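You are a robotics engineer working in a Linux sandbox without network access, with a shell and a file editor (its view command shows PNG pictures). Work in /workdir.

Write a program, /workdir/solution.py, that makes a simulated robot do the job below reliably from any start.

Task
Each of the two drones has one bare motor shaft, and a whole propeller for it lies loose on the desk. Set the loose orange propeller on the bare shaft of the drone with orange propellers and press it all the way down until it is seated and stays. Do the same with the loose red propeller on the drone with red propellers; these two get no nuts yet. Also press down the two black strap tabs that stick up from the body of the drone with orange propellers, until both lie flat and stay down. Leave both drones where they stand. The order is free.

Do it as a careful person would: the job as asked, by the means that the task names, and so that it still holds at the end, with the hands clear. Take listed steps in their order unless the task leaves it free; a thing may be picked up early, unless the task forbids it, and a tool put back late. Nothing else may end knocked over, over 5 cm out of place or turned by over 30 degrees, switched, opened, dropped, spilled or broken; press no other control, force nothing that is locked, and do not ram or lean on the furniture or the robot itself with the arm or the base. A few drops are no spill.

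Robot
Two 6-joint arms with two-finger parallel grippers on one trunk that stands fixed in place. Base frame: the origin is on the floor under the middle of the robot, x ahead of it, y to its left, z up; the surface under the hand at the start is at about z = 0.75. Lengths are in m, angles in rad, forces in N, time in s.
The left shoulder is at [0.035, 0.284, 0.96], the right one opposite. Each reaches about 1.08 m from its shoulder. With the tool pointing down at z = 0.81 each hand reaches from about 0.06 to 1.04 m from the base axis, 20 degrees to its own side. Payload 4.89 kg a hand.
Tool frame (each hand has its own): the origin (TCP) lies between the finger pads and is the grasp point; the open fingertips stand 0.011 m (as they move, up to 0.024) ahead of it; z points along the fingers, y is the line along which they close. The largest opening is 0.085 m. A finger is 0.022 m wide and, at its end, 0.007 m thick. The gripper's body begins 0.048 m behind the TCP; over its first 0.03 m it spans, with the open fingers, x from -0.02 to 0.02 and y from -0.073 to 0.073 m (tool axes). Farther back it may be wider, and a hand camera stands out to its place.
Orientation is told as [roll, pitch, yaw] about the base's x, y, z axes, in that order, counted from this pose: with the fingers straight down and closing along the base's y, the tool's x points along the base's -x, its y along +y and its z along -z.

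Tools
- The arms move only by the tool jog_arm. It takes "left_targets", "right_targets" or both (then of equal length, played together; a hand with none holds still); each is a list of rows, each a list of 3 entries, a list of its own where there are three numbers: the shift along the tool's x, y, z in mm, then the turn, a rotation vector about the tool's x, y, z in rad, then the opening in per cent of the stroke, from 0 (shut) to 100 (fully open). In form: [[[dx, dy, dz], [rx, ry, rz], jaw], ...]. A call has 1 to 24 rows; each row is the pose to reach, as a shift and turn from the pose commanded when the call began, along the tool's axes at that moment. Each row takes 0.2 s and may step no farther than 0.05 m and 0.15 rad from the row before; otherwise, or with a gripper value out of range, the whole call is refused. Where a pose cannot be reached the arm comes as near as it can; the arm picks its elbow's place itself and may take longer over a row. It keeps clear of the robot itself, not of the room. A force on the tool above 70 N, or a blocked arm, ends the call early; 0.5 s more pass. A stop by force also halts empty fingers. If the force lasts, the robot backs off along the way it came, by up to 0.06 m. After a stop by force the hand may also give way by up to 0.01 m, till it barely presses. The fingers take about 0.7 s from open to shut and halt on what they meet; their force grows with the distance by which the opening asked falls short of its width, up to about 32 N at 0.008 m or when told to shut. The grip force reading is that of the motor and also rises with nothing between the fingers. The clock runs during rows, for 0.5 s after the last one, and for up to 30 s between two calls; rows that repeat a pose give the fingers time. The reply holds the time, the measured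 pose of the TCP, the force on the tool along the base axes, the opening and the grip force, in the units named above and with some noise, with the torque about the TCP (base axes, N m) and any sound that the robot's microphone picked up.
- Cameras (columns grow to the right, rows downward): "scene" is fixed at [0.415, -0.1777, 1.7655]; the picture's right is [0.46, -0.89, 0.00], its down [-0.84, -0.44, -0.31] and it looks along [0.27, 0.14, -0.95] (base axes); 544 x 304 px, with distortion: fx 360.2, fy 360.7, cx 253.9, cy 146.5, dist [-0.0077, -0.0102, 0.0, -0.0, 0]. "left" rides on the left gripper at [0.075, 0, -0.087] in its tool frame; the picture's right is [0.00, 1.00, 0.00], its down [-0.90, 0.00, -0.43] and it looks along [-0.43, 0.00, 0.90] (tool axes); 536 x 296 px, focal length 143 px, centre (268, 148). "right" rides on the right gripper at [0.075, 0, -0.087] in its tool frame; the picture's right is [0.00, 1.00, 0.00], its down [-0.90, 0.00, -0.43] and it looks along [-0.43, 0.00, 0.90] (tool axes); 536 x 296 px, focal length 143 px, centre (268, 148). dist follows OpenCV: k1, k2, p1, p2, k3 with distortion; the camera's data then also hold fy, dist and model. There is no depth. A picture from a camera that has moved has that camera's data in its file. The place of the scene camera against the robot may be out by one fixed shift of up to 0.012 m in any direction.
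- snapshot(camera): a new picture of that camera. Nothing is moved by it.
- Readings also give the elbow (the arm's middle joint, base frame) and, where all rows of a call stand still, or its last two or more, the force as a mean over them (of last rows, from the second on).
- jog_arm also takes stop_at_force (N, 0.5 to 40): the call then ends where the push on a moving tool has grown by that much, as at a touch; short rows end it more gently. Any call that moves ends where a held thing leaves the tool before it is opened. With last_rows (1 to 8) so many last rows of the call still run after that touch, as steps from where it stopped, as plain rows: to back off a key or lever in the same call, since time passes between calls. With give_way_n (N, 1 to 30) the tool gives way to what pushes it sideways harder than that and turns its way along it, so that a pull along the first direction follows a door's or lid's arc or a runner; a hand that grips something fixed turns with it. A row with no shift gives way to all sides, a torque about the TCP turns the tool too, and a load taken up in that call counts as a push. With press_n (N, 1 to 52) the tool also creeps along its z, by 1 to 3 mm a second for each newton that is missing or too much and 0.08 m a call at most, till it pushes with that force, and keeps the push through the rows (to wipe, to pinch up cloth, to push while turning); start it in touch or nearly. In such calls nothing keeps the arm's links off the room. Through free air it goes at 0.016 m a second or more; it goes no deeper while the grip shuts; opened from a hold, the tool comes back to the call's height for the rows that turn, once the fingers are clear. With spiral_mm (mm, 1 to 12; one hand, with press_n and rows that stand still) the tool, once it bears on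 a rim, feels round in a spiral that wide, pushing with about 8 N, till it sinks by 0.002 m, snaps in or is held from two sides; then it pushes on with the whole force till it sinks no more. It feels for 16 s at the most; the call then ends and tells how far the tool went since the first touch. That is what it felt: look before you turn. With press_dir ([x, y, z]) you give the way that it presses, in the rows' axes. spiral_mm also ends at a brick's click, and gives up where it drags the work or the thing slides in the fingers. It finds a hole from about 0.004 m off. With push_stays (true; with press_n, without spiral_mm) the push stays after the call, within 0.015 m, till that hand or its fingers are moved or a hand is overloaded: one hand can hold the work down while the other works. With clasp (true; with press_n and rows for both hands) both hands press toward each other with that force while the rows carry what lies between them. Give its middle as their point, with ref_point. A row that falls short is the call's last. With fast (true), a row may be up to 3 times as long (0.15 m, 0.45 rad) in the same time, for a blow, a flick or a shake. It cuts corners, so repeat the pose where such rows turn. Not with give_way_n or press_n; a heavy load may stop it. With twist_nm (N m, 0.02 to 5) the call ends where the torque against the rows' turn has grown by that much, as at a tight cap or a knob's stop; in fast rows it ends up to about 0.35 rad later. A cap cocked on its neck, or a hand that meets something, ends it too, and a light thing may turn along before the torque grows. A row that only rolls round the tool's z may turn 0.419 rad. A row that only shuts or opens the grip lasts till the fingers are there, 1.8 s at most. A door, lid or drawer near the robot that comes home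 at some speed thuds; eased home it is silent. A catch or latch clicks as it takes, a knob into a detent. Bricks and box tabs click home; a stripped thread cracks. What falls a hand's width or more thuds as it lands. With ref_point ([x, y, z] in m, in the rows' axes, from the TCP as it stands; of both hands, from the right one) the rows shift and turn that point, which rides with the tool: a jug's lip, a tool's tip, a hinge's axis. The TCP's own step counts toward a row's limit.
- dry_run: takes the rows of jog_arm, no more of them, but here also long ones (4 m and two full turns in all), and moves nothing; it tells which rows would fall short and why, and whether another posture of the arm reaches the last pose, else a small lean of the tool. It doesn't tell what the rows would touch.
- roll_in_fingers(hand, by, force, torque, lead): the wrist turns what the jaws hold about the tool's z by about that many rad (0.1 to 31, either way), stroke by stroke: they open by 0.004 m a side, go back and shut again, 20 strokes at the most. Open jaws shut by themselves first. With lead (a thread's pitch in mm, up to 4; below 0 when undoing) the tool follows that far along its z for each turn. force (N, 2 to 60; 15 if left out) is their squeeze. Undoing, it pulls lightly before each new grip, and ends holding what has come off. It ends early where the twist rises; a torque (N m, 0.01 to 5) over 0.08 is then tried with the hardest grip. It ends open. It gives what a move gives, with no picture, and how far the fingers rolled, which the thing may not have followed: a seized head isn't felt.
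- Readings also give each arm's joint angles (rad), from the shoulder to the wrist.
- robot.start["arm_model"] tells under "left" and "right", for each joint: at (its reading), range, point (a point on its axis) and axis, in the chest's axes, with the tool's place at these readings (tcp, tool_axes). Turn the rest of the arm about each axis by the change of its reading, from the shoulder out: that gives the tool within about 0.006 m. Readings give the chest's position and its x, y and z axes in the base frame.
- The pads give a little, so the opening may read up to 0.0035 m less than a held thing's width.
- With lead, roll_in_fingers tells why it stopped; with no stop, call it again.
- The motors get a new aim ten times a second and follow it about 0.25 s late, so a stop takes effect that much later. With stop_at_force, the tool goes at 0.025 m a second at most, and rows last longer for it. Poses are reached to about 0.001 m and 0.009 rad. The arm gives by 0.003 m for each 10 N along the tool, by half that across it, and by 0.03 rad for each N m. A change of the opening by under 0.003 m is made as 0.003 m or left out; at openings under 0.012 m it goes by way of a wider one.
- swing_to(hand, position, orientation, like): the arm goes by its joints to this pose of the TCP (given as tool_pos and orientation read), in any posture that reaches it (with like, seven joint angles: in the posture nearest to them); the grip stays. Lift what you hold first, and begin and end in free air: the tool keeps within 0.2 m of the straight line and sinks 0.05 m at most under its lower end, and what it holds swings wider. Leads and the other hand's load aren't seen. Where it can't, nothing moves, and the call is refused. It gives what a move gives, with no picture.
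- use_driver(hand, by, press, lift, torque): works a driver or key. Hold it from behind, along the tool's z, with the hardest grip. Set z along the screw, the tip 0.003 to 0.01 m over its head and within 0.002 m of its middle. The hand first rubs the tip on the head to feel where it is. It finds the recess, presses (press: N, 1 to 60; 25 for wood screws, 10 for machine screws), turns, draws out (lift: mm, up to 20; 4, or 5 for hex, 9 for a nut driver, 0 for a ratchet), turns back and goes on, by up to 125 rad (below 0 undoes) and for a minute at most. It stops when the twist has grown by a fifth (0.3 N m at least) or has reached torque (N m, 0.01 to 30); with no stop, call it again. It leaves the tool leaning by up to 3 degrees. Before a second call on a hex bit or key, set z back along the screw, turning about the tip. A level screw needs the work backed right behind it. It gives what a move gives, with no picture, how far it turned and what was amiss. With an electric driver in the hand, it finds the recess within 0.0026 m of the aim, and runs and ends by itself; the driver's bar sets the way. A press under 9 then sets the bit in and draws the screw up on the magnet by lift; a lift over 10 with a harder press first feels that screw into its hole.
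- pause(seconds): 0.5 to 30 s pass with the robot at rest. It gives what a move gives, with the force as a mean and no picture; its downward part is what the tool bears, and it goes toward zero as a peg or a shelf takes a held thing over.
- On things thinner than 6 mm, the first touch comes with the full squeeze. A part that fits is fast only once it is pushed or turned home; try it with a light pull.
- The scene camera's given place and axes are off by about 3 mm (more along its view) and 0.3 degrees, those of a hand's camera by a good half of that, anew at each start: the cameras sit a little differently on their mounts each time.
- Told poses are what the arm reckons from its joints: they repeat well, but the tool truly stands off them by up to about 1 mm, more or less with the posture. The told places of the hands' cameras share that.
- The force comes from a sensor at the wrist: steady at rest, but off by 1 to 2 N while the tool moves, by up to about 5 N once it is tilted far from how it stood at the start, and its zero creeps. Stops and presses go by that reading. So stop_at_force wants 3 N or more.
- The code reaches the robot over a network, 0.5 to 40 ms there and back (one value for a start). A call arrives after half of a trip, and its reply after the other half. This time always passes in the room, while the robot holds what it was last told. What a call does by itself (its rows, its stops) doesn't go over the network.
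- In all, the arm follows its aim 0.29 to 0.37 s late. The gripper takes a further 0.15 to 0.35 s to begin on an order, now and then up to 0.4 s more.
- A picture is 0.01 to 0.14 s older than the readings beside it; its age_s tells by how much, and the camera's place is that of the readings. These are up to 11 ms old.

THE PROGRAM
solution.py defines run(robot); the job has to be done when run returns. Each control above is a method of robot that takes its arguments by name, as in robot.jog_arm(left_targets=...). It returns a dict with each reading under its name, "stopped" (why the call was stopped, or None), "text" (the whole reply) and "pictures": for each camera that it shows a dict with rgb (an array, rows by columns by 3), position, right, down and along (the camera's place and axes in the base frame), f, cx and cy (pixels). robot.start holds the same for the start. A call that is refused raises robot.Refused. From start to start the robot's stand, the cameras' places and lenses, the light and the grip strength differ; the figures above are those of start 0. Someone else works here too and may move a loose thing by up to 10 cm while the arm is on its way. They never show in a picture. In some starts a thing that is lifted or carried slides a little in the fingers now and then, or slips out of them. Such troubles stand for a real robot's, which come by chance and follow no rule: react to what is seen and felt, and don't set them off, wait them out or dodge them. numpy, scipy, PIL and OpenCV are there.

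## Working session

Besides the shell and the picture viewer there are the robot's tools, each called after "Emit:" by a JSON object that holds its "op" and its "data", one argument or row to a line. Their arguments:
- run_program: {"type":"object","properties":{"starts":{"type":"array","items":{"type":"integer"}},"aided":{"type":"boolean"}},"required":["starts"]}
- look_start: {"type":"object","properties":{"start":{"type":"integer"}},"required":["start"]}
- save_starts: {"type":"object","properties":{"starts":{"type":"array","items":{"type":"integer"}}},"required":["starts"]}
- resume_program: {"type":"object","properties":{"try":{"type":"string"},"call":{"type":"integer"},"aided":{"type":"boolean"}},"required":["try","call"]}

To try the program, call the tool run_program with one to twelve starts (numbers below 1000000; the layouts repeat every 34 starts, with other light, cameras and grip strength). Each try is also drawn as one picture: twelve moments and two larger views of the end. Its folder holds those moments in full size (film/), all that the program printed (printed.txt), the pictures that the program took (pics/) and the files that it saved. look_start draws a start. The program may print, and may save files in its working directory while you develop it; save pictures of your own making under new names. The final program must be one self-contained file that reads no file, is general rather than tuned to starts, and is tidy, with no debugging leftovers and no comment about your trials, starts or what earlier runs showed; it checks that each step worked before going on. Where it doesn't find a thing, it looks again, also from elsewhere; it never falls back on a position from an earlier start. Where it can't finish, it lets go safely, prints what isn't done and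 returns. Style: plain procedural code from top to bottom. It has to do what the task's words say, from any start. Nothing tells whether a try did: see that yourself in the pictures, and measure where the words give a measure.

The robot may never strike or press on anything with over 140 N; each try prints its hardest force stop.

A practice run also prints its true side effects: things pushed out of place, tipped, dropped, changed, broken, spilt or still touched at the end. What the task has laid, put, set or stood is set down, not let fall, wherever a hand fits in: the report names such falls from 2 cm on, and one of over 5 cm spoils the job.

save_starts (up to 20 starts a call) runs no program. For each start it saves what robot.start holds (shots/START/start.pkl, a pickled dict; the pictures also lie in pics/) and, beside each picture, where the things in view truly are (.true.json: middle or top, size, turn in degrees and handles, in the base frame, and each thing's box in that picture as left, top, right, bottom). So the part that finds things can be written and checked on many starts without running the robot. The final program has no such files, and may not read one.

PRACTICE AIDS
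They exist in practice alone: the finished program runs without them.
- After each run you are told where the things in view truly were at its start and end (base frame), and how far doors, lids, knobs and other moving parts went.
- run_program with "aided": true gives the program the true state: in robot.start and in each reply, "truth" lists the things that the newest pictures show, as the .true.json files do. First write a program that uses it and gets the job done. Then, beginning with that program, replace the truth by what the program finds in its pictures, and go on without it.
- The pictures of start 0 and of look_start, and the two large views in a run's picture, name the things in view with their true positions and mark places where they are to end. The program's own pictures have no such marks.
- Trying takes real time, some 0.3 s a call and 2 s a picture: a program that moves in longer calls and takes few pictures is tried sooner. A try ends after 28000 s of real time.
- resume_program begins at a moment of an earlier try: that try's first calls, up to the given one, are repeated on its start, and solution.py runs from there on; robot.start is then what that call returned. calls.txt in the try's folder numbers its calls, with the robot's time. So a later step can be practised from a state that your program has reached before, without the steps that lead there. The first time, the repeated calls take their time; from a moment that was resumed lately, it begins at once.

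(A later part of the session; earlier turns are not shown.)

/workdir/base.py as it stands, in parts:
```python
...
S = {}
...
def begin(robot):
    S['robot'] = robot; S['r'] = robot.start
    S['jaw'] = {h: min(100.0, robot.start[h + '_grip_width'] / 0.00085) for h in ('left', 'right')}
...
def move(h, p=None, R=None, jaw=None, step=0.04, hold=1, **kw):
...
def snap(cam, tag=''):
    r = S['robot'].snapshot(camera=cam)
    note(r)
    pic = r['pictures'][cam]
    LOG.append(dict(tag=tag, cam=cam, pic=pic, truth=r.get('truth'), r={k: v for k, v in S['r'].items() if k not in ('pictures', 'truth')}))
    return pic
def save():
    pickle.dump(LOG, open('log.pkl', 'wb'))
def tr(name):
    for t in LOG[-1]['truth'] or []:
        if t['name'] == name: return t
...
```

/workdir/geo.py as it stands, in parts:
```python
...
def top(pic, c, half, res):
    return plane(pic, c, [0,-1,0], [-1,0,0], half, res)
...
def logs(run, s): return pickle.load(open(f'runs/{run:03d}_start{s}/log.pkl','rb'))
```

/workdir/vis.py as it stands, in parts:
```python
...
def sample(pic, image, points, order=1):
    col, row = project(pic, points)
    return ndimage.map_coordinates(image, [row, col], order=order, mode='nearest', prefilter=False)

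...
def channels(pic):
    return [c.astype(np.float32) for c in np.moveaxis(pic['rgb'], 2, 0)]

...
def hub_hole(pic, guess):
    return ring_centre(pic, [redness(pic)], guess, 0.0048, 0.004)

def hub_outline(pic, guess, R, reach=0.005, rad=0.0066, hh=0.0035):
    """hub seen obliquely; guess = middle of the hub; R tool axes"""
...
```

Emit:
{"op": "run_program", "data": {
  "starts": [2]
}}

```text
start 2: the program ran to its end; ended at 116 s after 86 calls; force stops 0; side effects: none; picture: runs/018_start2/film.png
truly, at the start (base frame, m): amber drone nose port motor middle [0.745, -0.205, 0.776], turned to -0.0 degrees (shut 0.0, open 360.0); red drone nose starboard motor middle [0.765, 0.209, 0.776], turned to 0.0 degrees (shut 0.0, open 360.0); amber drone nose strap tab middle [0.839, -0.075, 0.808], turned to 70.0 degrees (shut 0.0, open 70.0); amber drone tail strap tab middle [0.864, -0.201, 0.817], turned to 70.0 degrees (shut 0.0, open 70.0); amber nose port propeller middle [0.75, -0.396, 0.757], turned -90.0 degrees; red drone nose strap tab middle [0.827, 0.147, 0.796], turned to -0.0 degrees (shut 0.0, open 70.0); red drone nose battery strap middle [0.822, 0.122, 0.79], slid to -0.0 (shut -0.003, open 0.003); red nose port propeller middle [0.74, 0.019, 0.786], turned -89.0 degrees; amber drone nose battery strap middle [0.831, -0.13, 0.797], slid to -0.0 (shut -0.003, open 0.003); red drone nose port motor middle [0.736, 0.031, 0.775], turned to 0.3 degrees (shut 0.0, open 360.0); red-propeller drone middle [0.817, 0.109, 0.777], turned -99.0 degrees; amber-propeller drone middle [0.825, -0.126, 0.777], turned -99.0 degrees; red drone tail battery strap middle [0.861, 0.09, 0.792], slid to -0.0 (shut -0.003, open 0.003);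 amber tail port propeller middle [0.868, -0.221, 0.788], turned -90.0 degrees; red drone tail strap tab middle [0.857, 0.065, 0.797], turned to -0.0 degrees (shut 0.0, open 70.0); red nose starboard propeller middle [0.763, 0.371, 0.754], turned -90.0 degrees
truly, at the end (base frame, m): amber drone nose port motor middle [0.745, -0.205, 0.776], turned to -0.0 degrees (shut 0.0, open 360.0); red drone nose starboard motor middle [0.765, 0.209, 0.776], turned to 0.0 degrees (shut 0.0, open 360.0); amber drone nose strap tab middle [0.839, -0.075, 0.808], turned to 70.0 degrees (shut 0.0, open 70.0); amber drone tail strap tab middle [0.864, -0.201, 0.817], turned to 70.0 degrees (shut 0.0, open 70.0); red nose starboard propeller middle [0.763, 0.371, 0.754], turned -90.0 degrees; red drone nose strap tab middle [0.827, 0.147, 0.796], turned to -0.0 degrees (shut 0.0, open 70.0); tied strap bundle middle [0.881, 0.246, 0.77], turned -88.0 degrees; red tail starboard propeller middle [0.894, 0.199, 0.786], turned -90.0 degrees; red drone nose battery strap middle [0.822, 0.122, 0.79], slid to -0.0 (shut -0.003, open 0.003); red drone tail starboard motor middle [0.897, 0.187, 0.776], turned to -0.3 degrees (shut 0.0, open 360.0); red-propeller drone middle [0.817, 0.109, 0.777], turned -99.0 degrees; red drone tail battery strap middle [0.861, 0.09, 0.792], slid to -0.0 (shut -0.003, open 0.003); red drone power socket middle [0.915, 0.099, 0.807], turned to 8.0 degrees (shut -15.0, open 45.0); red drone tail strap tab middle [0.857, 0.065, 0.797], turned to -0.0 degrees (shut 0.0, open 70.0); neck strap middle [0.98, 0.26, 0.763], its own corners [[0.989, 0.388, 0.751], [0.92, 0.301, 0.753], [0.92, 0.301, 0.774], [0.992, 0.389, 0.772]], 36% lying open; red drone power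 wires middle [0.904, 0.093, 0.788], turned to -0.0 degrees (shut -10.0, open 10.0)
truly, parts that move: amber drone nose port motor turns from 0 (shut) to 360 (open) degrees: -0 at the start, -0 to -0 on the way, -0 at the end; red drone nose starboard motor turns from 0 (shut) to 360 (open) degrees: 0 at the start, 0 to 0 on the way, 0 at the end; amber drone nose strap tab turns from 0 (shut) to 70 (open) degrees: 70 at the start, 70 to 70 on the way, 70 at the end; amber drone tail strap tab turns from 0 (shut) to 70 (open) degrees: 70 at the start, 70 to 70 on the way, 70 at the end; red drone nose strap tab turns from 0 (shut) to 70 (open) degrees: -0 at the start, -0 to -0 on the way, -0 at the end; red drone nose battery strap slides from -3 (shut) to 3 (open) mm: -0 at the start, -0 to -0 on the way, -0 at the end; amber drone nose battery strap slides from -3 (shut) to 3 (open) mm: -0 at the start, -0 to -0 on the way, -0 at the end; red drone nose port motor turns from 0 (shut) to 360 (open) degrees: 0.3 at the start, 0.3 to 0.3 on the way, 0.3 at the end
```

```bash
cd /workdir && python - <<'E'
import pickle,numpy as np
np.set_printoptions(precision=2,suppress=True)
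for t,pts,p,w in pickle.load(open('runs/018_start2/out.pkl','rb')): print(t,pts[0],pts[-1],p,w.round(0))
E
```

```text
same [ 4.  4. -4.] [0. 0. 0.] [-0.5 -0.3 -0.4] [0. 0. 0.]
same [ 4.  4. -4.] [0. 0. 0.] [-0.2 -0.2  0.1] [0. 0. 0.]
same [ 4.  4. -4.] [0. 0. 0.] [-0.3 -0.2  0.1] [0. 0. 0.]
same [ 4.  4. -4.] [0. 0. 0.] [-0.2 -0.2 -0.5] [0. 0. 0.]
same [ 4.  4. -4.] [0. 0. 0.] [-0.2 -0.2 -0.7] [0. 0. 0.]
same [ 4.  4. -4.] [0. 0. 0.] [-0.1 -0.3 -0.1] [0. 0. 0.]
same2 [-4. -4. -4.] [0. 0. 0.] [-0.3  0.3 -0.5] [0. 0. 0.]
same2 [-4. -4. -4.] [0. 0. 0.] [-0.4  0.1 -0.4] [0. 0. 0.]
same2 [-4. -4. -4.] [0. 0. 0.] [-0.3 -0.1 -0.4] [0. 0. 0.]
same2 [-4. -4. -4.] [0. 0. 0.] [-0.3  0.2 -0.2] [0. 0. 0.]
same2 [-4. -4. -4.] [0. 0. 0.] [-0.3  0.  -0.1] [0. 0. 0.]
same2 [-4. -4. -4.] [0. 0. 0.] [-0.3 -0.3 -0.2] [0. 0. 0.]
samehold [-4. -4. -4.] [0. 0. 0.] [-0.4 -0.5 -0.4] [0. 0. 0.]
samehold [-4. -4. -4.] [0. 0. 0.] [-0.2 -0.6 -0.1] [0. 0. 0.]
samehold [-4. -4. -4.] [0. 0. 0.] [-0.3 -0.6 -0.1] [0. 0. 0.]
samehold [-4. -4. -4.] [0. 0. 0.] [-0.2 -0.6  0. ] [0. 0. 0.]
dir [5. 0. 0.] [0. 0. 0.] [-0.1 -0.6 -0.2] [0. 0. 0.]
dir [4.33 2.5  0.  ] [0. 0. 0.] [ 0.  -0.5 -0.2] [0. 0. 0.]
dir [2.5  4.33 0.  ] [0. 0. 0.] [-0.2 -0.5  0. ] [0. 0. 0.]
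dir [0. 5. 0.] [0. 0. 0.] [ 0.  -0.2  0.1] [0. 0. 0.]
dir [-2.5   4.33  0.  ] [0. 0. 0.] [-0.1  0.1  0.1] [0. 0. 0.]
dir [-4.33  2.5   0.  ] [0. 0. 0.] [-0.2  0.   0. ] [0. 0. 0.]
dir [-5.  0.  0.] [0. 0. 0.] [-0.1 -0.3 -0.3] [0. 0. 0.]
dir [-4.33 -2.5   0.  ] [0. 0. 0.] [-0.2 -0.3  0. ] [0. 0. 0.]
dir [-2.5  -4.33  0.  ] [0. 0. 0.] [-0.2 -0.5  0. ] [0. 0. 0.]
dir [-0. -5.  0.] [0. 0. 0.] [-0.2 -0.5 -0.2] [0. 0. 0.]
dir [ 2.5  -4.33  0.  ] [0. 0. 0.] [-0.3 -0.5 -0.2] [0. 0. 0.]
dir [ 4.33 -2.5   0.  ] [0. 0. 0.] [ 0.  -0.7  0. ] [0. 0. 0.]
ysweep [ 4.  4. -4.] [0. 0. 0.] [-0.5 -0.3 -0.7] [0. 0. 0.]
ysweep [ 4.    4.15 -4.  ] [0.   0.15 0.  ] [-0.5  0.1 -0.5] [0. 0. 0.]
ysweep [ 4.   4.3 -4. ] [0.  0.3 0. ] [-0.3  0.1 -0.2] [0. 0. 0.]
ysweep [ 4.    4.45 -4.  ] [0.   0.45 0.  ] [-0.5  0.2 -0.7] [0. 0. 0.]
ysweep [ 4.   4.6 -4. ] [0.  0.6 0. ] [-0.1  0.   0. ] [0. 0. 0.]
ysweep [ 4.    4.75 -4.  ] [0.   0.75 0.  ] [-0.1  0.3 -0.3] [0. 0. 0.]
ysweep [ 4.   4.9 -4. ] [0.  0.9 0. ] [-0.2  0.3  0. ] [0. 0. 0.]
ysweep [ 4.    5.05 -4.  ] [0.   1.05 0.  ] [-0.2  0.7 -0.5] [0. 0. 0.]
ysweep [ 4.   5.2 -4. ] [0.  1.2 0. ] [ 0.1  1.  -0.2] [0. 0. 0.]
ysweep [ 4.    5.35 -4.  ] [0.   1.35 0.  ] [ 0.1  1.  -0.1] [0. 0. 0.]
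ysweep [ 4.   5.5 -4. ] [0.  1.5 0. ] [0.  1.1 0. ] [0. 0. 0.]
ysweep [ 4.    5.65 -4.  ] [0.   1.65 0.  ] [-0.2  1.1 -1. ] [0. 0. 0.]
ysweep [ 4.   5.8 -4. ] [0.  1.8 0. ] [ 0.   1.3 -1. ] [0. 0. 0.]
ysweep [ 4.    5.95 -4.  ] [0.   1.95 0.  ] [-0.1  1.5  0.1] [0. 0. 0.]
ysweep [ 4.   6.1 -4. ] [0.  2.1 0. ] [-0.5  1.5 -0.4] [0. 0. 0.]
ysweep [ 4.    6.25 -4.  ] [0.   2.25 0.  ] [-0.1  1.7  0. ] [0. 0. 0.]
ysweep [ 4.   6.4 -4. ] [0.  2.4 0. ] [0.1 1.9 0. ] [0. 0. 0.]
xsweep [ 4.  4. -4.] [0. 0. 0.] [-0.2 -0.6 -0.4] [0. 0. 0.]
xsweep [ 4.15  4.   -4.  ] [0.15 0.   0.  ] [ 0.  -0.4 -0.7] [0. 0. 0.]
xsweep [ 4.3  4.  -4. ] [0.3 0.  0. ] [ 0.1 -0.4  0. ] [0. 0. 0.]
xsweep [ 4.45  4.   -4.  ] [0.45 0.   0.  ] [ 0.2 -0.5 -0.2] [0. 0. 0.]
xsweep [ 4.6  4.  -4. ] [0.6 0.  0. ] [ 0.3 -0.5 -0.3] [0. 0. 0.]
xsweep [ 4.75  4.   -4.  ] [0.75 0.   0.  ] [ 0.3 -0.4 -0.4] [0. 0. 0.]
xsweep [ 4.9  4.  -4. ] [0.9 0.  0. ] [ 0.3 -0.5 -0.9] [0. 0. 0.]
xsweep [ 5.05  4.   -4.  ] [1.05 0.   0.  ] [ 0.8 -0.2 -0.6] [0. 0. 0.]
xsweep [ 5.2  4.  -4. ] [1.2 0.  0. ] [ 1.1 -0.2 -0.1] [0. 0. 0.]
xsweep [ 5.35  4.   -4.  ] [1.35 0.   0.  ] [ 1.  -0.1 -0.6] [0. 0. 0.]
xsweep [ 5.5  4.  -4. ] [1.5 0.  0. ] [ 1.2 -0.1 -0.2] [0. 0. 0.]
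xsweep [ 5.65  4.   -4.  ] [1.65 0.   0.  ] [ 1.3 -0.6 -0.5] [0. 0. 0.]
xsweep [ 5.8  4.  -4. ] [1.8 0.  0. ] [ 1.4 -0.1  0. ] [0. 0. 0.]
xsweep [ 5.95  4.   -4.  ] [1.95 0.   0.  ] [ 1.5  0.  -0.1] [0. 0. 0.]
xsweep [ 6.1  4.  -4. ] [2.1 0.  0. ] [ 2.3 -0.6 -0.5] [0. 0. 0.]
xsweep [ 6.25  4.   -4.  ] [2.25 0.   0.  ] [ 1.9 -0.4 -0.6] [0. 0. 0.]
xsweep [ 6.4  4.  -4. ] [2.4 0.  0. ] [ 1.9 -0.3 -0.6] [0. 0. 0.]
z [ 4.  4. -4.] [0. 0. 0.] [-0.6 -0.7  0. ] [0. 0. 0.]
z [0.  0.  0.3] [0.  0.  0.3] [-0.6 -0.7  0.3] [0. 0. 0.]
z [0.  0.  0.6] [0.  0.  0.6] [-0.6 -0.7  0.3] [0. 0. 0.]
z [0.  0.  0.9] [0.  0.  0.9] [-0.6 -0.7  0.3] [0. 0. 0.]
z [0.  0.  1.2] [0.  0.  1.2] [-0.8 -0.5  1.3] [0. 0. 0.]
z [0.  0.  1.5] [0.  0.  1.5] [-0.8 -0.5  1.3] [0. 0. 0.]
z [0.  0.  1.8] [0.  0.  1.8] [-0.8 -0.5  1.3] [0. 0. 0.]
z [0.  0.  2.1] [0.  0.  2.1] [-0.8 -0.8  2.3] [0. 0. 0.]
z [0.  0.  2.4] [0.  0.  2.4] [-0.8 -0.8  2.2] [0. 0. 0.]
z [0.  0.  2.7] [0.  0.  2.7] [-0.8 -0.8  2.2] [0. 0. 0.]
z [0. 0. 3.] [0. 0. 3.] [-0.8 -0.8  2.2] [0. 0. 0.]
z [0.  0.  3.3] [0.  0.  3.3] [-0.8 -0.6  3.3] [0. 0. 0.]
z [0.  0.  3.6] [0.  0.  3.6] [-0.8 -0.6  3.2] [0. 0. 0.]
z [0.  0.  3.9] [0.  0.  3.9] [-0.8 -0.6  3.2] [0. 0. 0.]
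z [0.  0.  4.2] [0.  0.  4.2] [-0.7 -0.8  4.2] [0. 0. 0.]
z [0.  0.  4.5] [0.  0.  4.5] [-0.7 -0.8  4.1] [0. 0. 0.]
z [0.  0.  4.8] [0.  0.  4.8] [-0.7 -0.8  4.1] [0. 0. 0.]
slow [ 3.  3. -3.] [ 0.  0. -0.] [-0.5 -0.7 -0.7] [0. 0. 0.]
slow [ 3.  3. -3.] [ 0.  0. -0.] [-0.4 -0.5 -0.5] [0. 0. 0.]
slow [ 3.  3. -3.] [ 0.  0. -0.] [-0.6 -0.5 -0.3] [0. 0. 0.]
slow [ 3.  3. -3.] [ 0.  0. -0.] [-0.7 -0.6 -0.4] [0. 0. 0.]
slow [ 3.  3. -3.] [ 0.  0. -0.] [-0.7 -0.6 -0.4] [0. 0. 0.]
slow [ 3.  3. -3.] [ 0.  0. -0.] [-0.5 -0.6 -0.3] [0. 0. 0.]
```

```bash
cd /workdir && cat > t3.py <<'E'
from geo import logs; import vis; from vis import *
from scipy.spatial.transform import Rotation as Rot
DOWN=np.diag([-1.,1,-1]); np.set_printoptions(precision=2,suppress=True)
def pose(e):
    h=e['cam']; return np.array(e['r'][h+'_tool_pos']),Rot.from_euler('xyz',e['r'][h+'_orientation']).as_matrix()@DOWN
def warm(pic):
    r,g,b=channels(pic); return cv2.GaussianBlur(r-g,(0,0),0.7)
def moved(a,b,hub,R,guess,rad=0.045):
    g=np.arange(-rad,rad,0.0005); x,y=[v.ravel() for v in np.meshgrid(g,g)]
    keep=(np.hypot(x,y)<rad)&((x>0.003)|(np.hypot(x,y)<0.006))
    x,y=x[keep],y[keep]
    A,B=warm(a),warm(b)
    ref=sample(a,A,hub+np.outer(x,R[:,0])+np.outer(y,R[:,1]),3)
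    def res(q):
        c,s=np.cos(q[2]/40),np.sin(q[2]/40)
        return sample(b,B,hub+np.outer(c*x-s*y+q[0]/1000,R[:,0])+np.outer(s*x+c*y+q[1]/1000,R[:,1]),3)-ref
    best=min((optimize.least_squares(res,[guess[0]*1000,guess[1]*1000,t],loss='soft_l1',f_scale=6,diff_step=None,x_scale=1.0) for t in(-4,0,4)),key=lambda r:r.cost)
    return best.x,best.cost/len(x)
import glob
for s in (3,4,5):
    L=logs(16,s)
    for h,z in (('left',0.750),('right',0.753)):
        E={e['tag']:e for e in L if e['cam']==h}
        p,Q=pose(E['prop top']); g=E['prop top']['pic']['position'].copy(); g[2]=z+0.0035
        h1,_=hub_hole(E['prop top']['pic'],g); g=E['prop top2']['pic']['position'].copy(); g[2]=z+0.0035; h2,_=hub_hole(E['prop top2']['pic'],g)
        p,Q=pose(E['down']); top=Q.T@(h2-h1)*1000
        p1,Q1=pose(E['shut1']); gs=Q.T@(p1+Q1@[0.0113,0,0.02]-h1)
        c,_=hub_outline(E['down']['pic'],p+Q@[.018,0,.0195],Q); c[2]=h1[2]
        print(s,h,'top',top[:2], 'down->shut1',*moved(E['down']['pic'],E['shut1']['pic'],c,Q,top/1000),'down->open1',moved(E['down']['pic'],E['open1']['pic'],c,Q,top/1000)[0],'down->down2',moved(E['down']['pic'],E['down2']['pic'],c,Q,top/1000)[0],'down2->shut2',moved(E['down2']['pic'],E['shut2']['pic'],c+Q@top/1000,Q,[0,0])[0])
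E
python t3.py
```

```text
3 left top [ 3.6  -2.18] down->shut1 [ 3.53 -1.51  5.5 ] 3.141298449551752 down->open1 [ 3.56 -1.39  5.23] down->down2 [ 3.32 -1.53  5.19] down2->shut2 [ 0.24 -0.44 -0.28]
3 right top [ 4.45 -0.93] down->shut1 [ 3.6  -1.42 -3.48] 16.10651588945325 down->open1 [ 4.01 -1.24 -2.92] down->down2 [ 4.13 -1.41 -2.95] down2->shut2 [-0.3  -1.09  0.54]
4 left top [ 5.06 -1.78] down->shut1 [ 4.33 -1.4   6.54] 9.02337407516981 down->open1 [ 4.92 -1.47  6.77] down->down2 [ 4.98 -1.52  6.8 ] down2->shut2 [ 0.09  0.15 -1.72]
4 right top [ 6.   -2.23] down->shut1 [ 5.92 -2.35 -1.95] 8.841786338940079 down->open1 [ 6.08 -2.51 -1.87] down->down2 [ 6.13 -2.46 -1.93] down2->shut2 [-0.34 -0.09 -0.19]
5 left top [3.46 0.75] down->shut1 [3.45 1.04 3.13] 2.0483721906187085 down->open1 [3.47 1.03 3.16] down->down2 [3.44 0.92 3.18] down2->shut2 [ 0.   -0.24  0.04]
5 right top [ 2.57 -1.97] down->shut1 [ 2.77 -2.15 -1.36] 5.4807953827031906 down->open1 [ 2.74 -2.19 -1.3 ] down->down2 [ 2.88 -2.15 -1.51] down2->shut2 [-0.11  0.12 -0.18]
```

```bash
cd /workdir && python - <<'E'
src=open('t3.py').read().split('import glob')[0]
exec(src)
for run,ss in ((17,(4,5)),(16,(3,4,5))):
  for s in ss:
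    L=logs(run,s)
    for h,z in (('left',0.750),('right',0.753)):
        E={e['tag']:e for e in L if e['cam']==h}
        g=E['prop top']['pic']['position'].copy(); g[2]=z+0.0035
        h1,_=hub_hole(E['prop top']['pic'],g)
        p,Q=pose(E['down']); c,_=hub_outline(E['down']['pic'],p+Q@[.018,0,.0195],Q); bias=Q.T@(c-h1)
        p1,Q1=pose(E['shut1']); c1,_=hub_outline(E['shut1']['pic'],p1+Q1@[.0115,0,.0195],Q1); held1=Q1.T@(c1-p1)-bias
        c[2]=h1[2]
        d,_=moved(E['down']['pic'],E['shut1']['pic'],c,Q,(Q.T@(c1-c))[:2]); d2,_=moved(E['down']['pic'],E['shut1']['pic'],c,Q,(Q.T@(c1-c))[:2],0.016)
        reg=Q1.T@(h1-p1)*1000
        p2,Q2=pose(E['held']); c2,_=hub_outline(E['held']['pic'],p2+Q2@[.0115,0,.0195],Q2)
        sh=[e for e in L if e['cam']==h and e['tag']=='shaft']; now=[]
        for e in sh:
            p3,Q3=pose(e); c3,_=hub_outline(e['pic'],p3+Q3@[.0115,0,.0195],Q3); now.append((Q3.T@(c3-p3)-bias)[:2]*1000)
        print(run,s,h,'outline',held1[:2]*1000,'reg',reg[:2]+d[:2],'reg small',reg[:2]+d2[:2],'lifted',(Q2.T@(c2-p2)-bias)[:2]*1000,'shaft',now[0],np.mean(now,0),np.std(now,0),'z',p[2],p1[2])
E
```

```text
17 4 left outline [12.31 -1.41] reg [11.85 -1.27] reg small [12.5 -1.2] lifted [12.15 -1.57] shaft [12.04 -1.4 ] [12.04 -1.51] [0.15 0.18] z 0.7749 0.7746
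17 4 right outline [12.92 -2.56] reg [12.97 -2.37] reg small [13.34 -2.41] lifted [12.92 -2.56] shaft [12.62 -2.27] [12.33 -2.43] [0.16 0.12] z 0.7779 0.7773
17 5 left outline [11.6   0.48] reg [11.22  0.78] reg small [11.31  0.81] lifted [11.68  0.4 ] shaft [11.69  0.4 ] [11.43  0.28] [0.23 0.17] z 0.775 0.7753
17 5 right outline [10.16 -1.7 ] reg [ 9.94 -1.62] reg small [10.38 -2.  ] lifted [10.34 -1.79] shaft [ 9.74 -1.21] [ 9.79 -1.34] [0.22 0.15] z 0.7782 0.7785
16 3 left outline [11.1  -1.39] reg [10.87 -1.31] reg small [10.96 -1.3 ] lifted [11.96 -1.72] shaft [11.56 -1.75] [11.8  -1.51] [0.14 0.19] z 0.7744 0.7742
16 3 right outline [10.9  -1.29] reg [10.55 -1.28] reg small [11.21 -0.79] lifted [12.35 -1.03] shaft [11.31 -0.51] [11.89 -0.72] [0.3  0.18] z 0.7781 0.7783
16 4 left outline [13.15 -1.22] reg [12.06 -0.7 ] reg small [12.83 -0.42] lifted [12.92 -1.22] shaft [12.36 -1.4 ] [12.35 -1.42] [0.15 0.24] z 0.7751 0.7756
16 4 right outline [13.73 -2.49] reg [13.17 -2.23] reg small [13.53 -2.78] lifted [12.76 -2.6 ] shaft [12.28 -2.5 ] [12.54 -2.38] [0.15 0.14] z 0.7778 0.7783
16 5 left outline [11.41  0.62] reg [11.01  0.84] reg small [11.09  0.89] lifted [11.21  0.43] shaft [11.22  0.51] [11.22  0.38] [0.14 0.15] z 0.7748 0.7752
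16 5 right outline [ 9.64 -2.19] reg [ 9.81 -2.37] reg small [10.02 -2.66] lifted [ 9.95 -2.27] shaft [ 9.26 -2.12] [ 9.2  -1.96] [0.16 0.17] z 0.7786 0.7784
```

```bash
cd /workdir && ls runs; ls runs/010_start0 runs/010_start0/film; head -30 runs/010_start0/calls.txt; head -12 runs/010_start0/printed.txt; sed -n 1,25p e8.py
```

```text
003_start0
004_start0
005_start0
006_start0
007_start0
008_start0
009_start1
009_start2
009_start3
009_start4
009_start5
009_start6
009_start7
009_start8
010_start0
011_start3
011_start4
012_start2
013_start3
013_start4
014_start4
015_start4
015_start5
016_start3
016_start4
016_start5
017_start4
017_start5
018_start2
runs/010_start0:
calls.txt
film
film.png
log.pkl
pics
printed.txt
solution.py

runs/010_start0/film:
00_0s.png
01_18s.png
02_35s.png
03_53s.png
04_70s.png
05_88s.png
06_111s.png
07_134s.png
08_158s.png
09_186s.png
10_219s.png
11_250s.png
1 3.3 s jog_arm
2 6.3 s jog_arm
3 7.4 s jog_arm
4 9.5 s jog_arm
5 11.7 s jog_arm
6 13.7 s jog_arm
7 16.4 s jog_arm
8 16.4 s snapshot
9 17.9 s jog_arm
10 19.8 s jog_arm
11 21.1 s jog_arm
12 22.2 s jog_arm
13 24.0 s jog_arm
14 25.3 s jog_arm
15 26.4 s jog_arm
16 28.6 s jog_arm
17 29.9 s jog_arm
18 31.0 s jog_arm
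19 33.1 s jog_arm
20 34.4 s jog_arm
21 35.4 s jog_arm
22 37.6 s jog_arm
23 38.9 s jog_arm
24 40.0 s jog_arm
25 41.8 s jog_arm
26 43.1 s jog_arm
27 44.1 s jog_arm
28 46.2 s jog_arm
29 47.5 s jog_arm
30 48.6 s jog_arm
-2 -2 [-2.5 -1.6] [-2.5 -2.1] 0.818 [0.6, -0.1, 1.4] MISS [0.765, 0.159, 0.775]
-2 -1 [-1.7 -1.5] [-2.3 -0.5] 0.8182 [0.0, 0.1, 1.8] MISS [0.766, 0.159, 0.775]
-2 0 [-1.1 -0.2] [-1.9  0.2] 0.8159 [0.5, -0.2, 1.3] MISS [0.766, 0.16, 0.773]
-2 1 [-2.   1.6] [-1.6  1.2] 0.8157 [0.3, -0.2, 0.9] MISS [0.766, 0.16, 0.773]
-2 2 [-1.5  2.4] [-2.1  2.3] 0.8156 [0.3, 0.1, 1.3] MISS [0.767, 0.16, 0.773]
-1 -2 [-0.9 -1.6] [-0.8 -2. ] 0.8188 [0.4, -0.1, 1.0] MISS [0.767, 0.159, 0.775]
-1 -1 [-1.4 -0.8] [-0.5 -1.5] 0.8165 [0.4, 0.1, 1.3] MISS [0.768, 0.16, 0.773]
-1 0 [-1.1 -0.2] [-1.2  0.2] 0.8185 [0.6, -0.2, 0.8] MISS [0.768, 0.16, 0.775]
-1 1 [-0.4  0.5] [-1.   1.6] 0.8161 [0.5, 0.6, 1.9] MISS [0.769, 0.161, 0.773]
-1 2 [-1.1  1.8] [-1.   1.5] 0.8185 [0.5, 0.5, 1.2] MISS [0.769, 0.16, 0.775]
0 -2 [ 0.7 -1.8] [-0.2 -1.7] 0.8159 [0.4, 0.5, 1.0] MISS [0.769, 0.161, 0.773]
0 -1 [ 0.1 -0.5] [ 0.4 -1. ] 0.8177 [0.7, -0.5, 1.4] MISS [0.769, 0.16, 0.774]
Z=np.array([0,0,1.])
def heard(): return [l[:30] for l in S['r']['text'].split('\n') if l.startswith(('heard','stopped','the '))]
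def run(robot):
    begin(robot)
    for h,hub,yaw,m,name in (('left',np.array([0.7695,0.3295,0.750]),44,np.array([0.7653,0.1592,0]),'red drone nose starboard motor'),('right',np.array([0.750,-0.431,0.753]),30,np.array([0.745,-0.255,0]),'amber drone nose port motor')):
        R=axes(np.radians(yaw)); p=hub-R[:,0]*0.017
        move(h,p+Z*0.05,R,jaw=28,hold=3)
        move(h,p+Z*0.020,R,step=0.003,stop_at_force=4); p[2]=pose(h)[0][2]+0.001; move(h,p,R)
        p=p+R[:,0]*0.010; move(h,p,R,step=0.002,jaw=20,hold=2); move(h,jaw=0,hold=5)
        move(h,p+Z*0.06,R,step=0.01); R=axes(0); c=m-R[:,0]*0.0102
        move(h,c+Z*0.835,R,step=0.02); snap(h,'over')
        for dx in (-2,-1,0,1,2):
            for dy in (-2,-1,0,1,2):
                q=c+[dx/1000,dy/1000,0]
                move(h,q+Z*0.825,R,step=0.005); 
                a,A=pose(h); a=(a+A@[0.0102,0,0.023]-m)*1000
                move(h,q+Z*0.8125,R,step=0.002,stop_at_force=3,hold=2); b,B=pose(h); b2=(b+B@[0.0102,0,0.023]-m)*1000
                print(dx,dy,a[:2].round(1),b2[:2].round(1),b[2],S['r'][h+'_force'],'MISS' if S['r']['stopped'] else 'in',tn(name,'centre'))
                move(h,b+Z*(0.825-b[2]),R,step=0.005)
        snap(h,'after')
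        move(h,p+Z*0.06,R,step=0.02); move(h,p,R,step=0.01); move(h,jaw=25,hold=4); move(h,p+Z*0.2,R)
    save()
```

```bash
cd /workdir && cat > e16.py <<'E'
def run(robot):
    begin(robot); h='left'; S['jaw'][h]=20
    def rep(t):
        snap(h,t); x=tr('red nose starboard propeller'); print(t,x and (x['centre'],x.get('yaw'),x.get('tilt')),S['r'][h+'_grip_width'],S['r'][h+'_tool_pos'])
    rep('before shut'); p,R=pose(h)
    move(h,jaw=0,hold=5); rep('shut'); move(h,p+[0,0,0.06],R,step=0.01); print(S['r']['stopped']); rep('lifted'); save()
E
cat base.py vis.py e16.py > solution.py
```

```text
(no output)
```

Emit:
{"op": "resume_program", "data": {
  "try": "010_start0",
  "call": 4,
  "aided": true
}}

```text
start 0: the program ran to its end; ended at 14 s after 5 calls; force stops 0; side effects: none; picture: runs/019_start0/film.png
truly, at the start (base frame, m): amber drone nose port motor middle [0.745, -0.255, 0.776], turned to -0.0 degrees (shut 0.0, open 360.0); red drone nose starboard motor middle [0.765, 0.159, 0.776], turned to 0.0 degrees (shut 0.0, open 360.0); amber drone nose strap tab middle [0.839, -0.125, 0.808], turned to 70.0 degrees (shut 0.0, open 70.0); amber drone tail strap tab middle [0.864, -0.251, 0.817], turned to 70.0 degrees (shut 0.0, open 70.0); amber nose port propeller middle [0.75, -0.446, 0.757], turned -90.0 degrees; drone video goggles middle [0.793, -0.642, 0.801], turned -20.0 degrees; red drone nose strap tab middle [0.827, 0.097, 0.796], turned to -0.0 degrees (shut 0.0, open 70.0); red nose port propeller middle [0.74, -0.031, 0.786], turned -89.0 degrees; red drone nose battery strap middle [0.822, 0.072, 0.79], slid to -0.0 (shut -0.003, open 0.003); red drone nose port motor middle [0.736, -0.019, 0.775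], turned to 0.3 degrees (shut 0.0, open 360.0); red nose starboard propeller middle [0.763, 0.321, 0.754], turned -90.0 degrees; red-propeller drone middle [0.817, 0.059, 0.777], turned -99.0 degrees; padded pouch middle [0.92, -0.427, 0.77]; amber tail port propeller middle [0.868, -0.271, 0.788], turned -90.0 degrees; amber drone tail port motor middle [0.877, -0.278, 0.776], turned to -0.0 degrees (shut 0.0, open 360.0); red drone tail battery strap middle [0.861, 0.04, 0.792], slid to -0.0 (shut -0.003, open 0.003)
truly, at the end (base frame, m): amber drone nose port motor middle [0.745, -0.255, 0.776], turned to -0.0 degrees (shut 0.0, open 360.0); red drone nose starboard motor middle [0.765, 0.159, 0.776], turned to 0.0 degrees (shut 0.0, open 360.0); amber drone nose strap tab middle [0.839, -0.125, 0.808], turned to 70.0 degrees (shut 0.0, open 70.0); amber drone tail strap tab middle [0.864, -0.251, 0.817], turned to 70.0 degrees (shut 0.0, open 70.0); red nose starboard propeller middle [0.667, 0.295, 0.754], turned -177.0 degrees; tied strap bundle middle [0.881, 0.196, 0.77], turned -88.0 degrees; yellow battery plug middle [0.949, 0.374, 0.754], turned -180.0 degrees; yellow battery black lead middle [0.943, 0.448, 0.758]; yellow battery red lead middle [0.951, 0.449, 0.762]; propeller nut middle [0.897, 0.137, 0.794], turned -90.0 degrees; red tail starboard propeller middle [0.894, 0.149, 0.786], turned -90.0 degrees; red drone tail starboard motor middle [0.897, 0.137, 0.776], turned to -0.3 degrees (shut 0.0, open 360.0); red drone nose strap tab middle [0.827, 0.097, 0.796], turned to -0.0 degrees (shut 0.0, open 70.0); neck strap middle [0.98, 0.21, 0.763], its own corners [[0.989, 0.338, 0.751], [0.92, 0.251, 0.753], [0.92, 0.251, 0.774], [0.992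, 0.339, 0.772]], 36% lying open; red drone nose battery strap middle [0.822, 0.072, 0.79], slid to -0.0 (shut -0.003, open 0.003); blue battery plug middle [1.039, 0.374, 0.754], turned -180.0 degrees
truly, parts that move: amber drone nose port motor turns from 0 (shut) to 360 (open) degrees: -0 at the start, -0 to -0 on the way, -0 at the end; red drone nose starboard motor turns from 0 (shut) to 360 (open) degrees: 0 at the start, 0 to 0 on the way, 0 at the end; amber drone nose strap tab turns from 0 (shut) to 70 (open) degrees: 70 at the start, 70 to 70 on the way, 70 at the end; amber drone tail strap tab turns from 0 (shut) to 70 (open) degrees: 70 at the start, 70 to 70 on the way, 70 at the end; red drone nose strap tab turns from 0 (shut) to 70 (open) degrees: -0 at the start, -0 to -0 on the way, -0 at the end; red drone nose battery strap slides from -3 (shut) to 3 (open) mm: -0 at the start, -0 to -0 on the way, -0 at the end; red drone nose port motor turns from 0 (shut) to 360 (open) degrees: 0.3 at the start, 0.3 to 0.3 on the way, 0.3 at the end; amber drone tail port motor turns from 0 (shut) to 360 (open) degrees: -0 at the start, -0 to -0 on the way, -0 at the end
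before shut ([0.76, 0.32, 0.754], -94.0, 0) 0.0168 [0.7756, 0.3346, 0.7741]
shut ([0.759, 0.319, 0.754], -97.0, 0) 0.0135 [0.7748, 0.3344, 0.7744]
stopped in row 7 (left hand): the held thing left the tool; the commanded pose is now the measured one
lifted ([0.667, 0.295, 0.754], -177.0, 0) 0.0 [0.7756, 0.3348, 0.8339]
```

```bash
cd /workdir && cat > e16.py <<'E'
def run(robot):
    begin(robot); h='left'; S['jaw'][h]=20
    def rep(t):
        snap(h,t); x=tr('red nose starboard propeller'); print(t,x and (x['centre'],x.get('yaw'),x.get('tilt')),S['r'][h+'_grip_width'],S['r'][h+'_grip_force'],S['r'][h+'_tool_pos'],S['r']['clock'])
    p,R=pose(h); move(h,p+R[:,0]*0.003,R); p,R=pose(h)
    move(h,jaw=0,hold=5); rep('shut')
    for z in (0.0,0.0,0.01,0.02,0.03,0.04,0.05,0.06,0.07,0.08,0.08):
        move(h,p+[0,0,z],R,step=0.01,hold=3); rep('z %.2f %s'%(z,S['r']['stopped']))
        if S['r'][h+'_grip_width']<0.005: break
    save()
E
cat base.py vis.py e16.py > solution.py
```

```text
(no output)
```

Emit:
{"op": "resume_program", "data": {
  "try": "010_start0",
  "call": 4,
  "aided": true
}}

```text
start 0: the program ran to its end; ended at 26 s after 19 calls; force stops 0; side effects: red drone prop1 tipped; red drone prop1 is still touched; picture: runs/020_start0/film.png
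truly, at the start (base frame, m): amber drone nose port motor middle [0.745, -0.255, 0.776], turned to -0.0 degrees (shut 0.0, open 360.0); red drone nose starboard motor middle [0.765, 0.159, 0.776], turned to 0.0 degrees (shut 0.0, open 360.0); amber drone nose strap tab middle [0.839, -0.125, 0.808], turned to 70.0 degrees (shut 0.0, open 70.0); amber drone tail strap tab middle [0.864, -0.251, 0.817], turned to 70.0 degrees (shut 0.0, open 70.0); amber nose port propeller middle [0.75, -0.446, 0.757], turned -90.0 degrees; drone video goggles middle [0.793, -0.642, 0.801], turned -20.0 degrees; red drone nose strap tab middle [0.827, 0.097, 0.796], turned to -0.0 degrees (shut 0.0, open 70.0); red nose port propeller middle [0.74, -0.031, 0.786], turned -89.0 degrees; red drone nose battery strap middle [0.822, 0.072, 0.79], slid to -0.0 (shut -0.003, open 0.003); red drone nose port motor middle [0.736, -0.019, 0.775], turned to 0.3 degrees (shut 0.0, open 360.0); red nose starboard propeller middle [0.763, 0.321, 0.754], turned -90.0 degrees; red-propeller drone middle [0.817, 0.059, 0.777], turned -99.0 degrees; padded pouch middle [0.92, -0.427, 0.77]; amber tail port propeller middle [0.868, -0.271, 0.788], turned -90.0 degrees; amber drone tail port motor middle [0.877, -0.278, 0.776], turned to -0.0 degrees (shut 0.0, open 360.0); red drone tail battery strap middle [0.861, 0.04, 0.792], slid to -0.0 (shut -0.003, open 0.003)
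truly, at the end (base frame, m): amber drone nose port motor middle [0.745, -0.255, 0.776], turned to -0.0 degrees (shut 0.0, open 360.0); red drone nose starboard motor middle [0.765, 0.159, 0.776], turned to 0.0 degrees (shut 0.0, open 360.0); amber drone nose strap tab middle [0.839, -0.125, 0.808], turned to 70.0 degrees (shut 0.0, open 70.0); amber drone tail strap tab middle [0.864, -0.251, 0.817], turned to 70.0 degrees (shut 0.0, open 70.0); red nose starboard propeller middle [0.753, 0.311, 0.819], turned -116.0 degrees; tied strap bundle middle [0.881, 0.196, 0.77], turned -88.0 degrees; yellow battery plug middle [0.949, 0.374, 0.754], turned -180.0 degrees; yellow battery black lead middle [0.943, 0.448, 0.758]; yellow battery red lead middle [0.951, 0.449, 0.762]; propeller nut middle [0.897, 0.137, 0.794], turned -90.0 degrees; red tail starboard propeller middle [0.894, 0.149, 0.786], turned -90.0 degrees; red drone tail starboard motor middle [0.897, 0.137, 0.776], turned to -0.3 degrees (shut 0.0, open 360.0); red drone nose strap tab middle [0.827, 0.097, 0.796], turned to -0.0 degrees (shut 0.0, open 70.0); neck strap middle [0.98, 0.21, 0.763], its own corners [[0.989, 0.338, 0.751], [0.92, 0.251, 0.753], [0.92, 0.251, 0.774], [0.992, 0.339, 0.772]], 36% lying open; red drone nose battery strap middle [0.822, 0.072, 0.79], slid to -0.0 (shut -0.003, open 0.003); blue battery plug middle [1.039, 0.374, 0.754], turned -180.0 degrees
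truly, parts that move: amber drone nose port motor turns from 0 (shut) to 360 (open) degrees: -0 at the start, -0 to -0 on the way, -0 at the end; red drone nose starboard motor turns from 0 (shut) to 360 (open) degrees: 0 at the start, 0 to 0 on the way, 0 at the end; amber drone nose strap tab turns from 0 (shut) to 70 (open) degrees: 70 at the start, 70 to 70 on the way, 70 at the end; amber drone tail strap tab turns from 0 (shut) to 70 (open) degrees: 70 at the start, 70 to 70 on the way, 70 at the end; red drone nose strap tab turns from 0 (shut) to 70 (open) degrees: -0 at the start, -0 to -0 on the way, -0 at the end; red drone nose battery strap slides from -3 (shut) to 3 (open) mm: -0 at the start, -0 to -0 on the way, -0 at the end; red drone nose port motor turns from 0 (shut) to 360 (open) degrees: 0.3 at the start, 0.3 to 0.3 on the way, 0.3 at the end; amber drone tail port motor turns from 0 (shut) to 360 (open) degrees: -0 at the start, -0 to -0 on the way, -0 at the end
shut ([0.754, 0.314, 0.755], -96.0, 5) 0.0099 31.9 [0.7734, 0.3323, 0.7743] 12.8
z 0.00 None ([0.754, 0.314, 0.755], -96.0, 5) 0.0099 31.6 [0.7734, 0.3323, 0.7743] 14.4
z 0.00 None ([0.754, 0.314, 0.755], -96.0, 5) 0.0099 31.7 [0.7734, 0.3323, 0.7743] 15.9
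z 0.01 None ([0.754, 0.314, 0.764], -96.0, 5) 0.0099 31.6 [0.7732, 0.3323, 0.7833] 17.4
z 0.02 None ([0.754, 0.314, 0.775], -96.0, 5) 0.0099 31.5 [0.7731, 0.3324, 0.794] 19.1
z 0.03 None ([0.754, 0.314, 0.785], -96.0, 5) 0.0099 31.7 [0.773, 0.3324, 0.8041] 20.9
z 0.04 None ([0.755, 0.314, 0.795], -96.0, 5) 0.0099 32.1 [0.7733, 0.3327, 0.8141] 22.6
z 0.05 None ([0.755, 0.313, 0.805], -96.0, 5) 0.0099 31.3 [0.7737, 0.3319, 0.8242] 24.3
z 0.06 None ([0.753, 0.311, 0.819], -116.0, 69) 0.0024 25.5 [0.7735, 0.3325, 0.8337] 25.8
```

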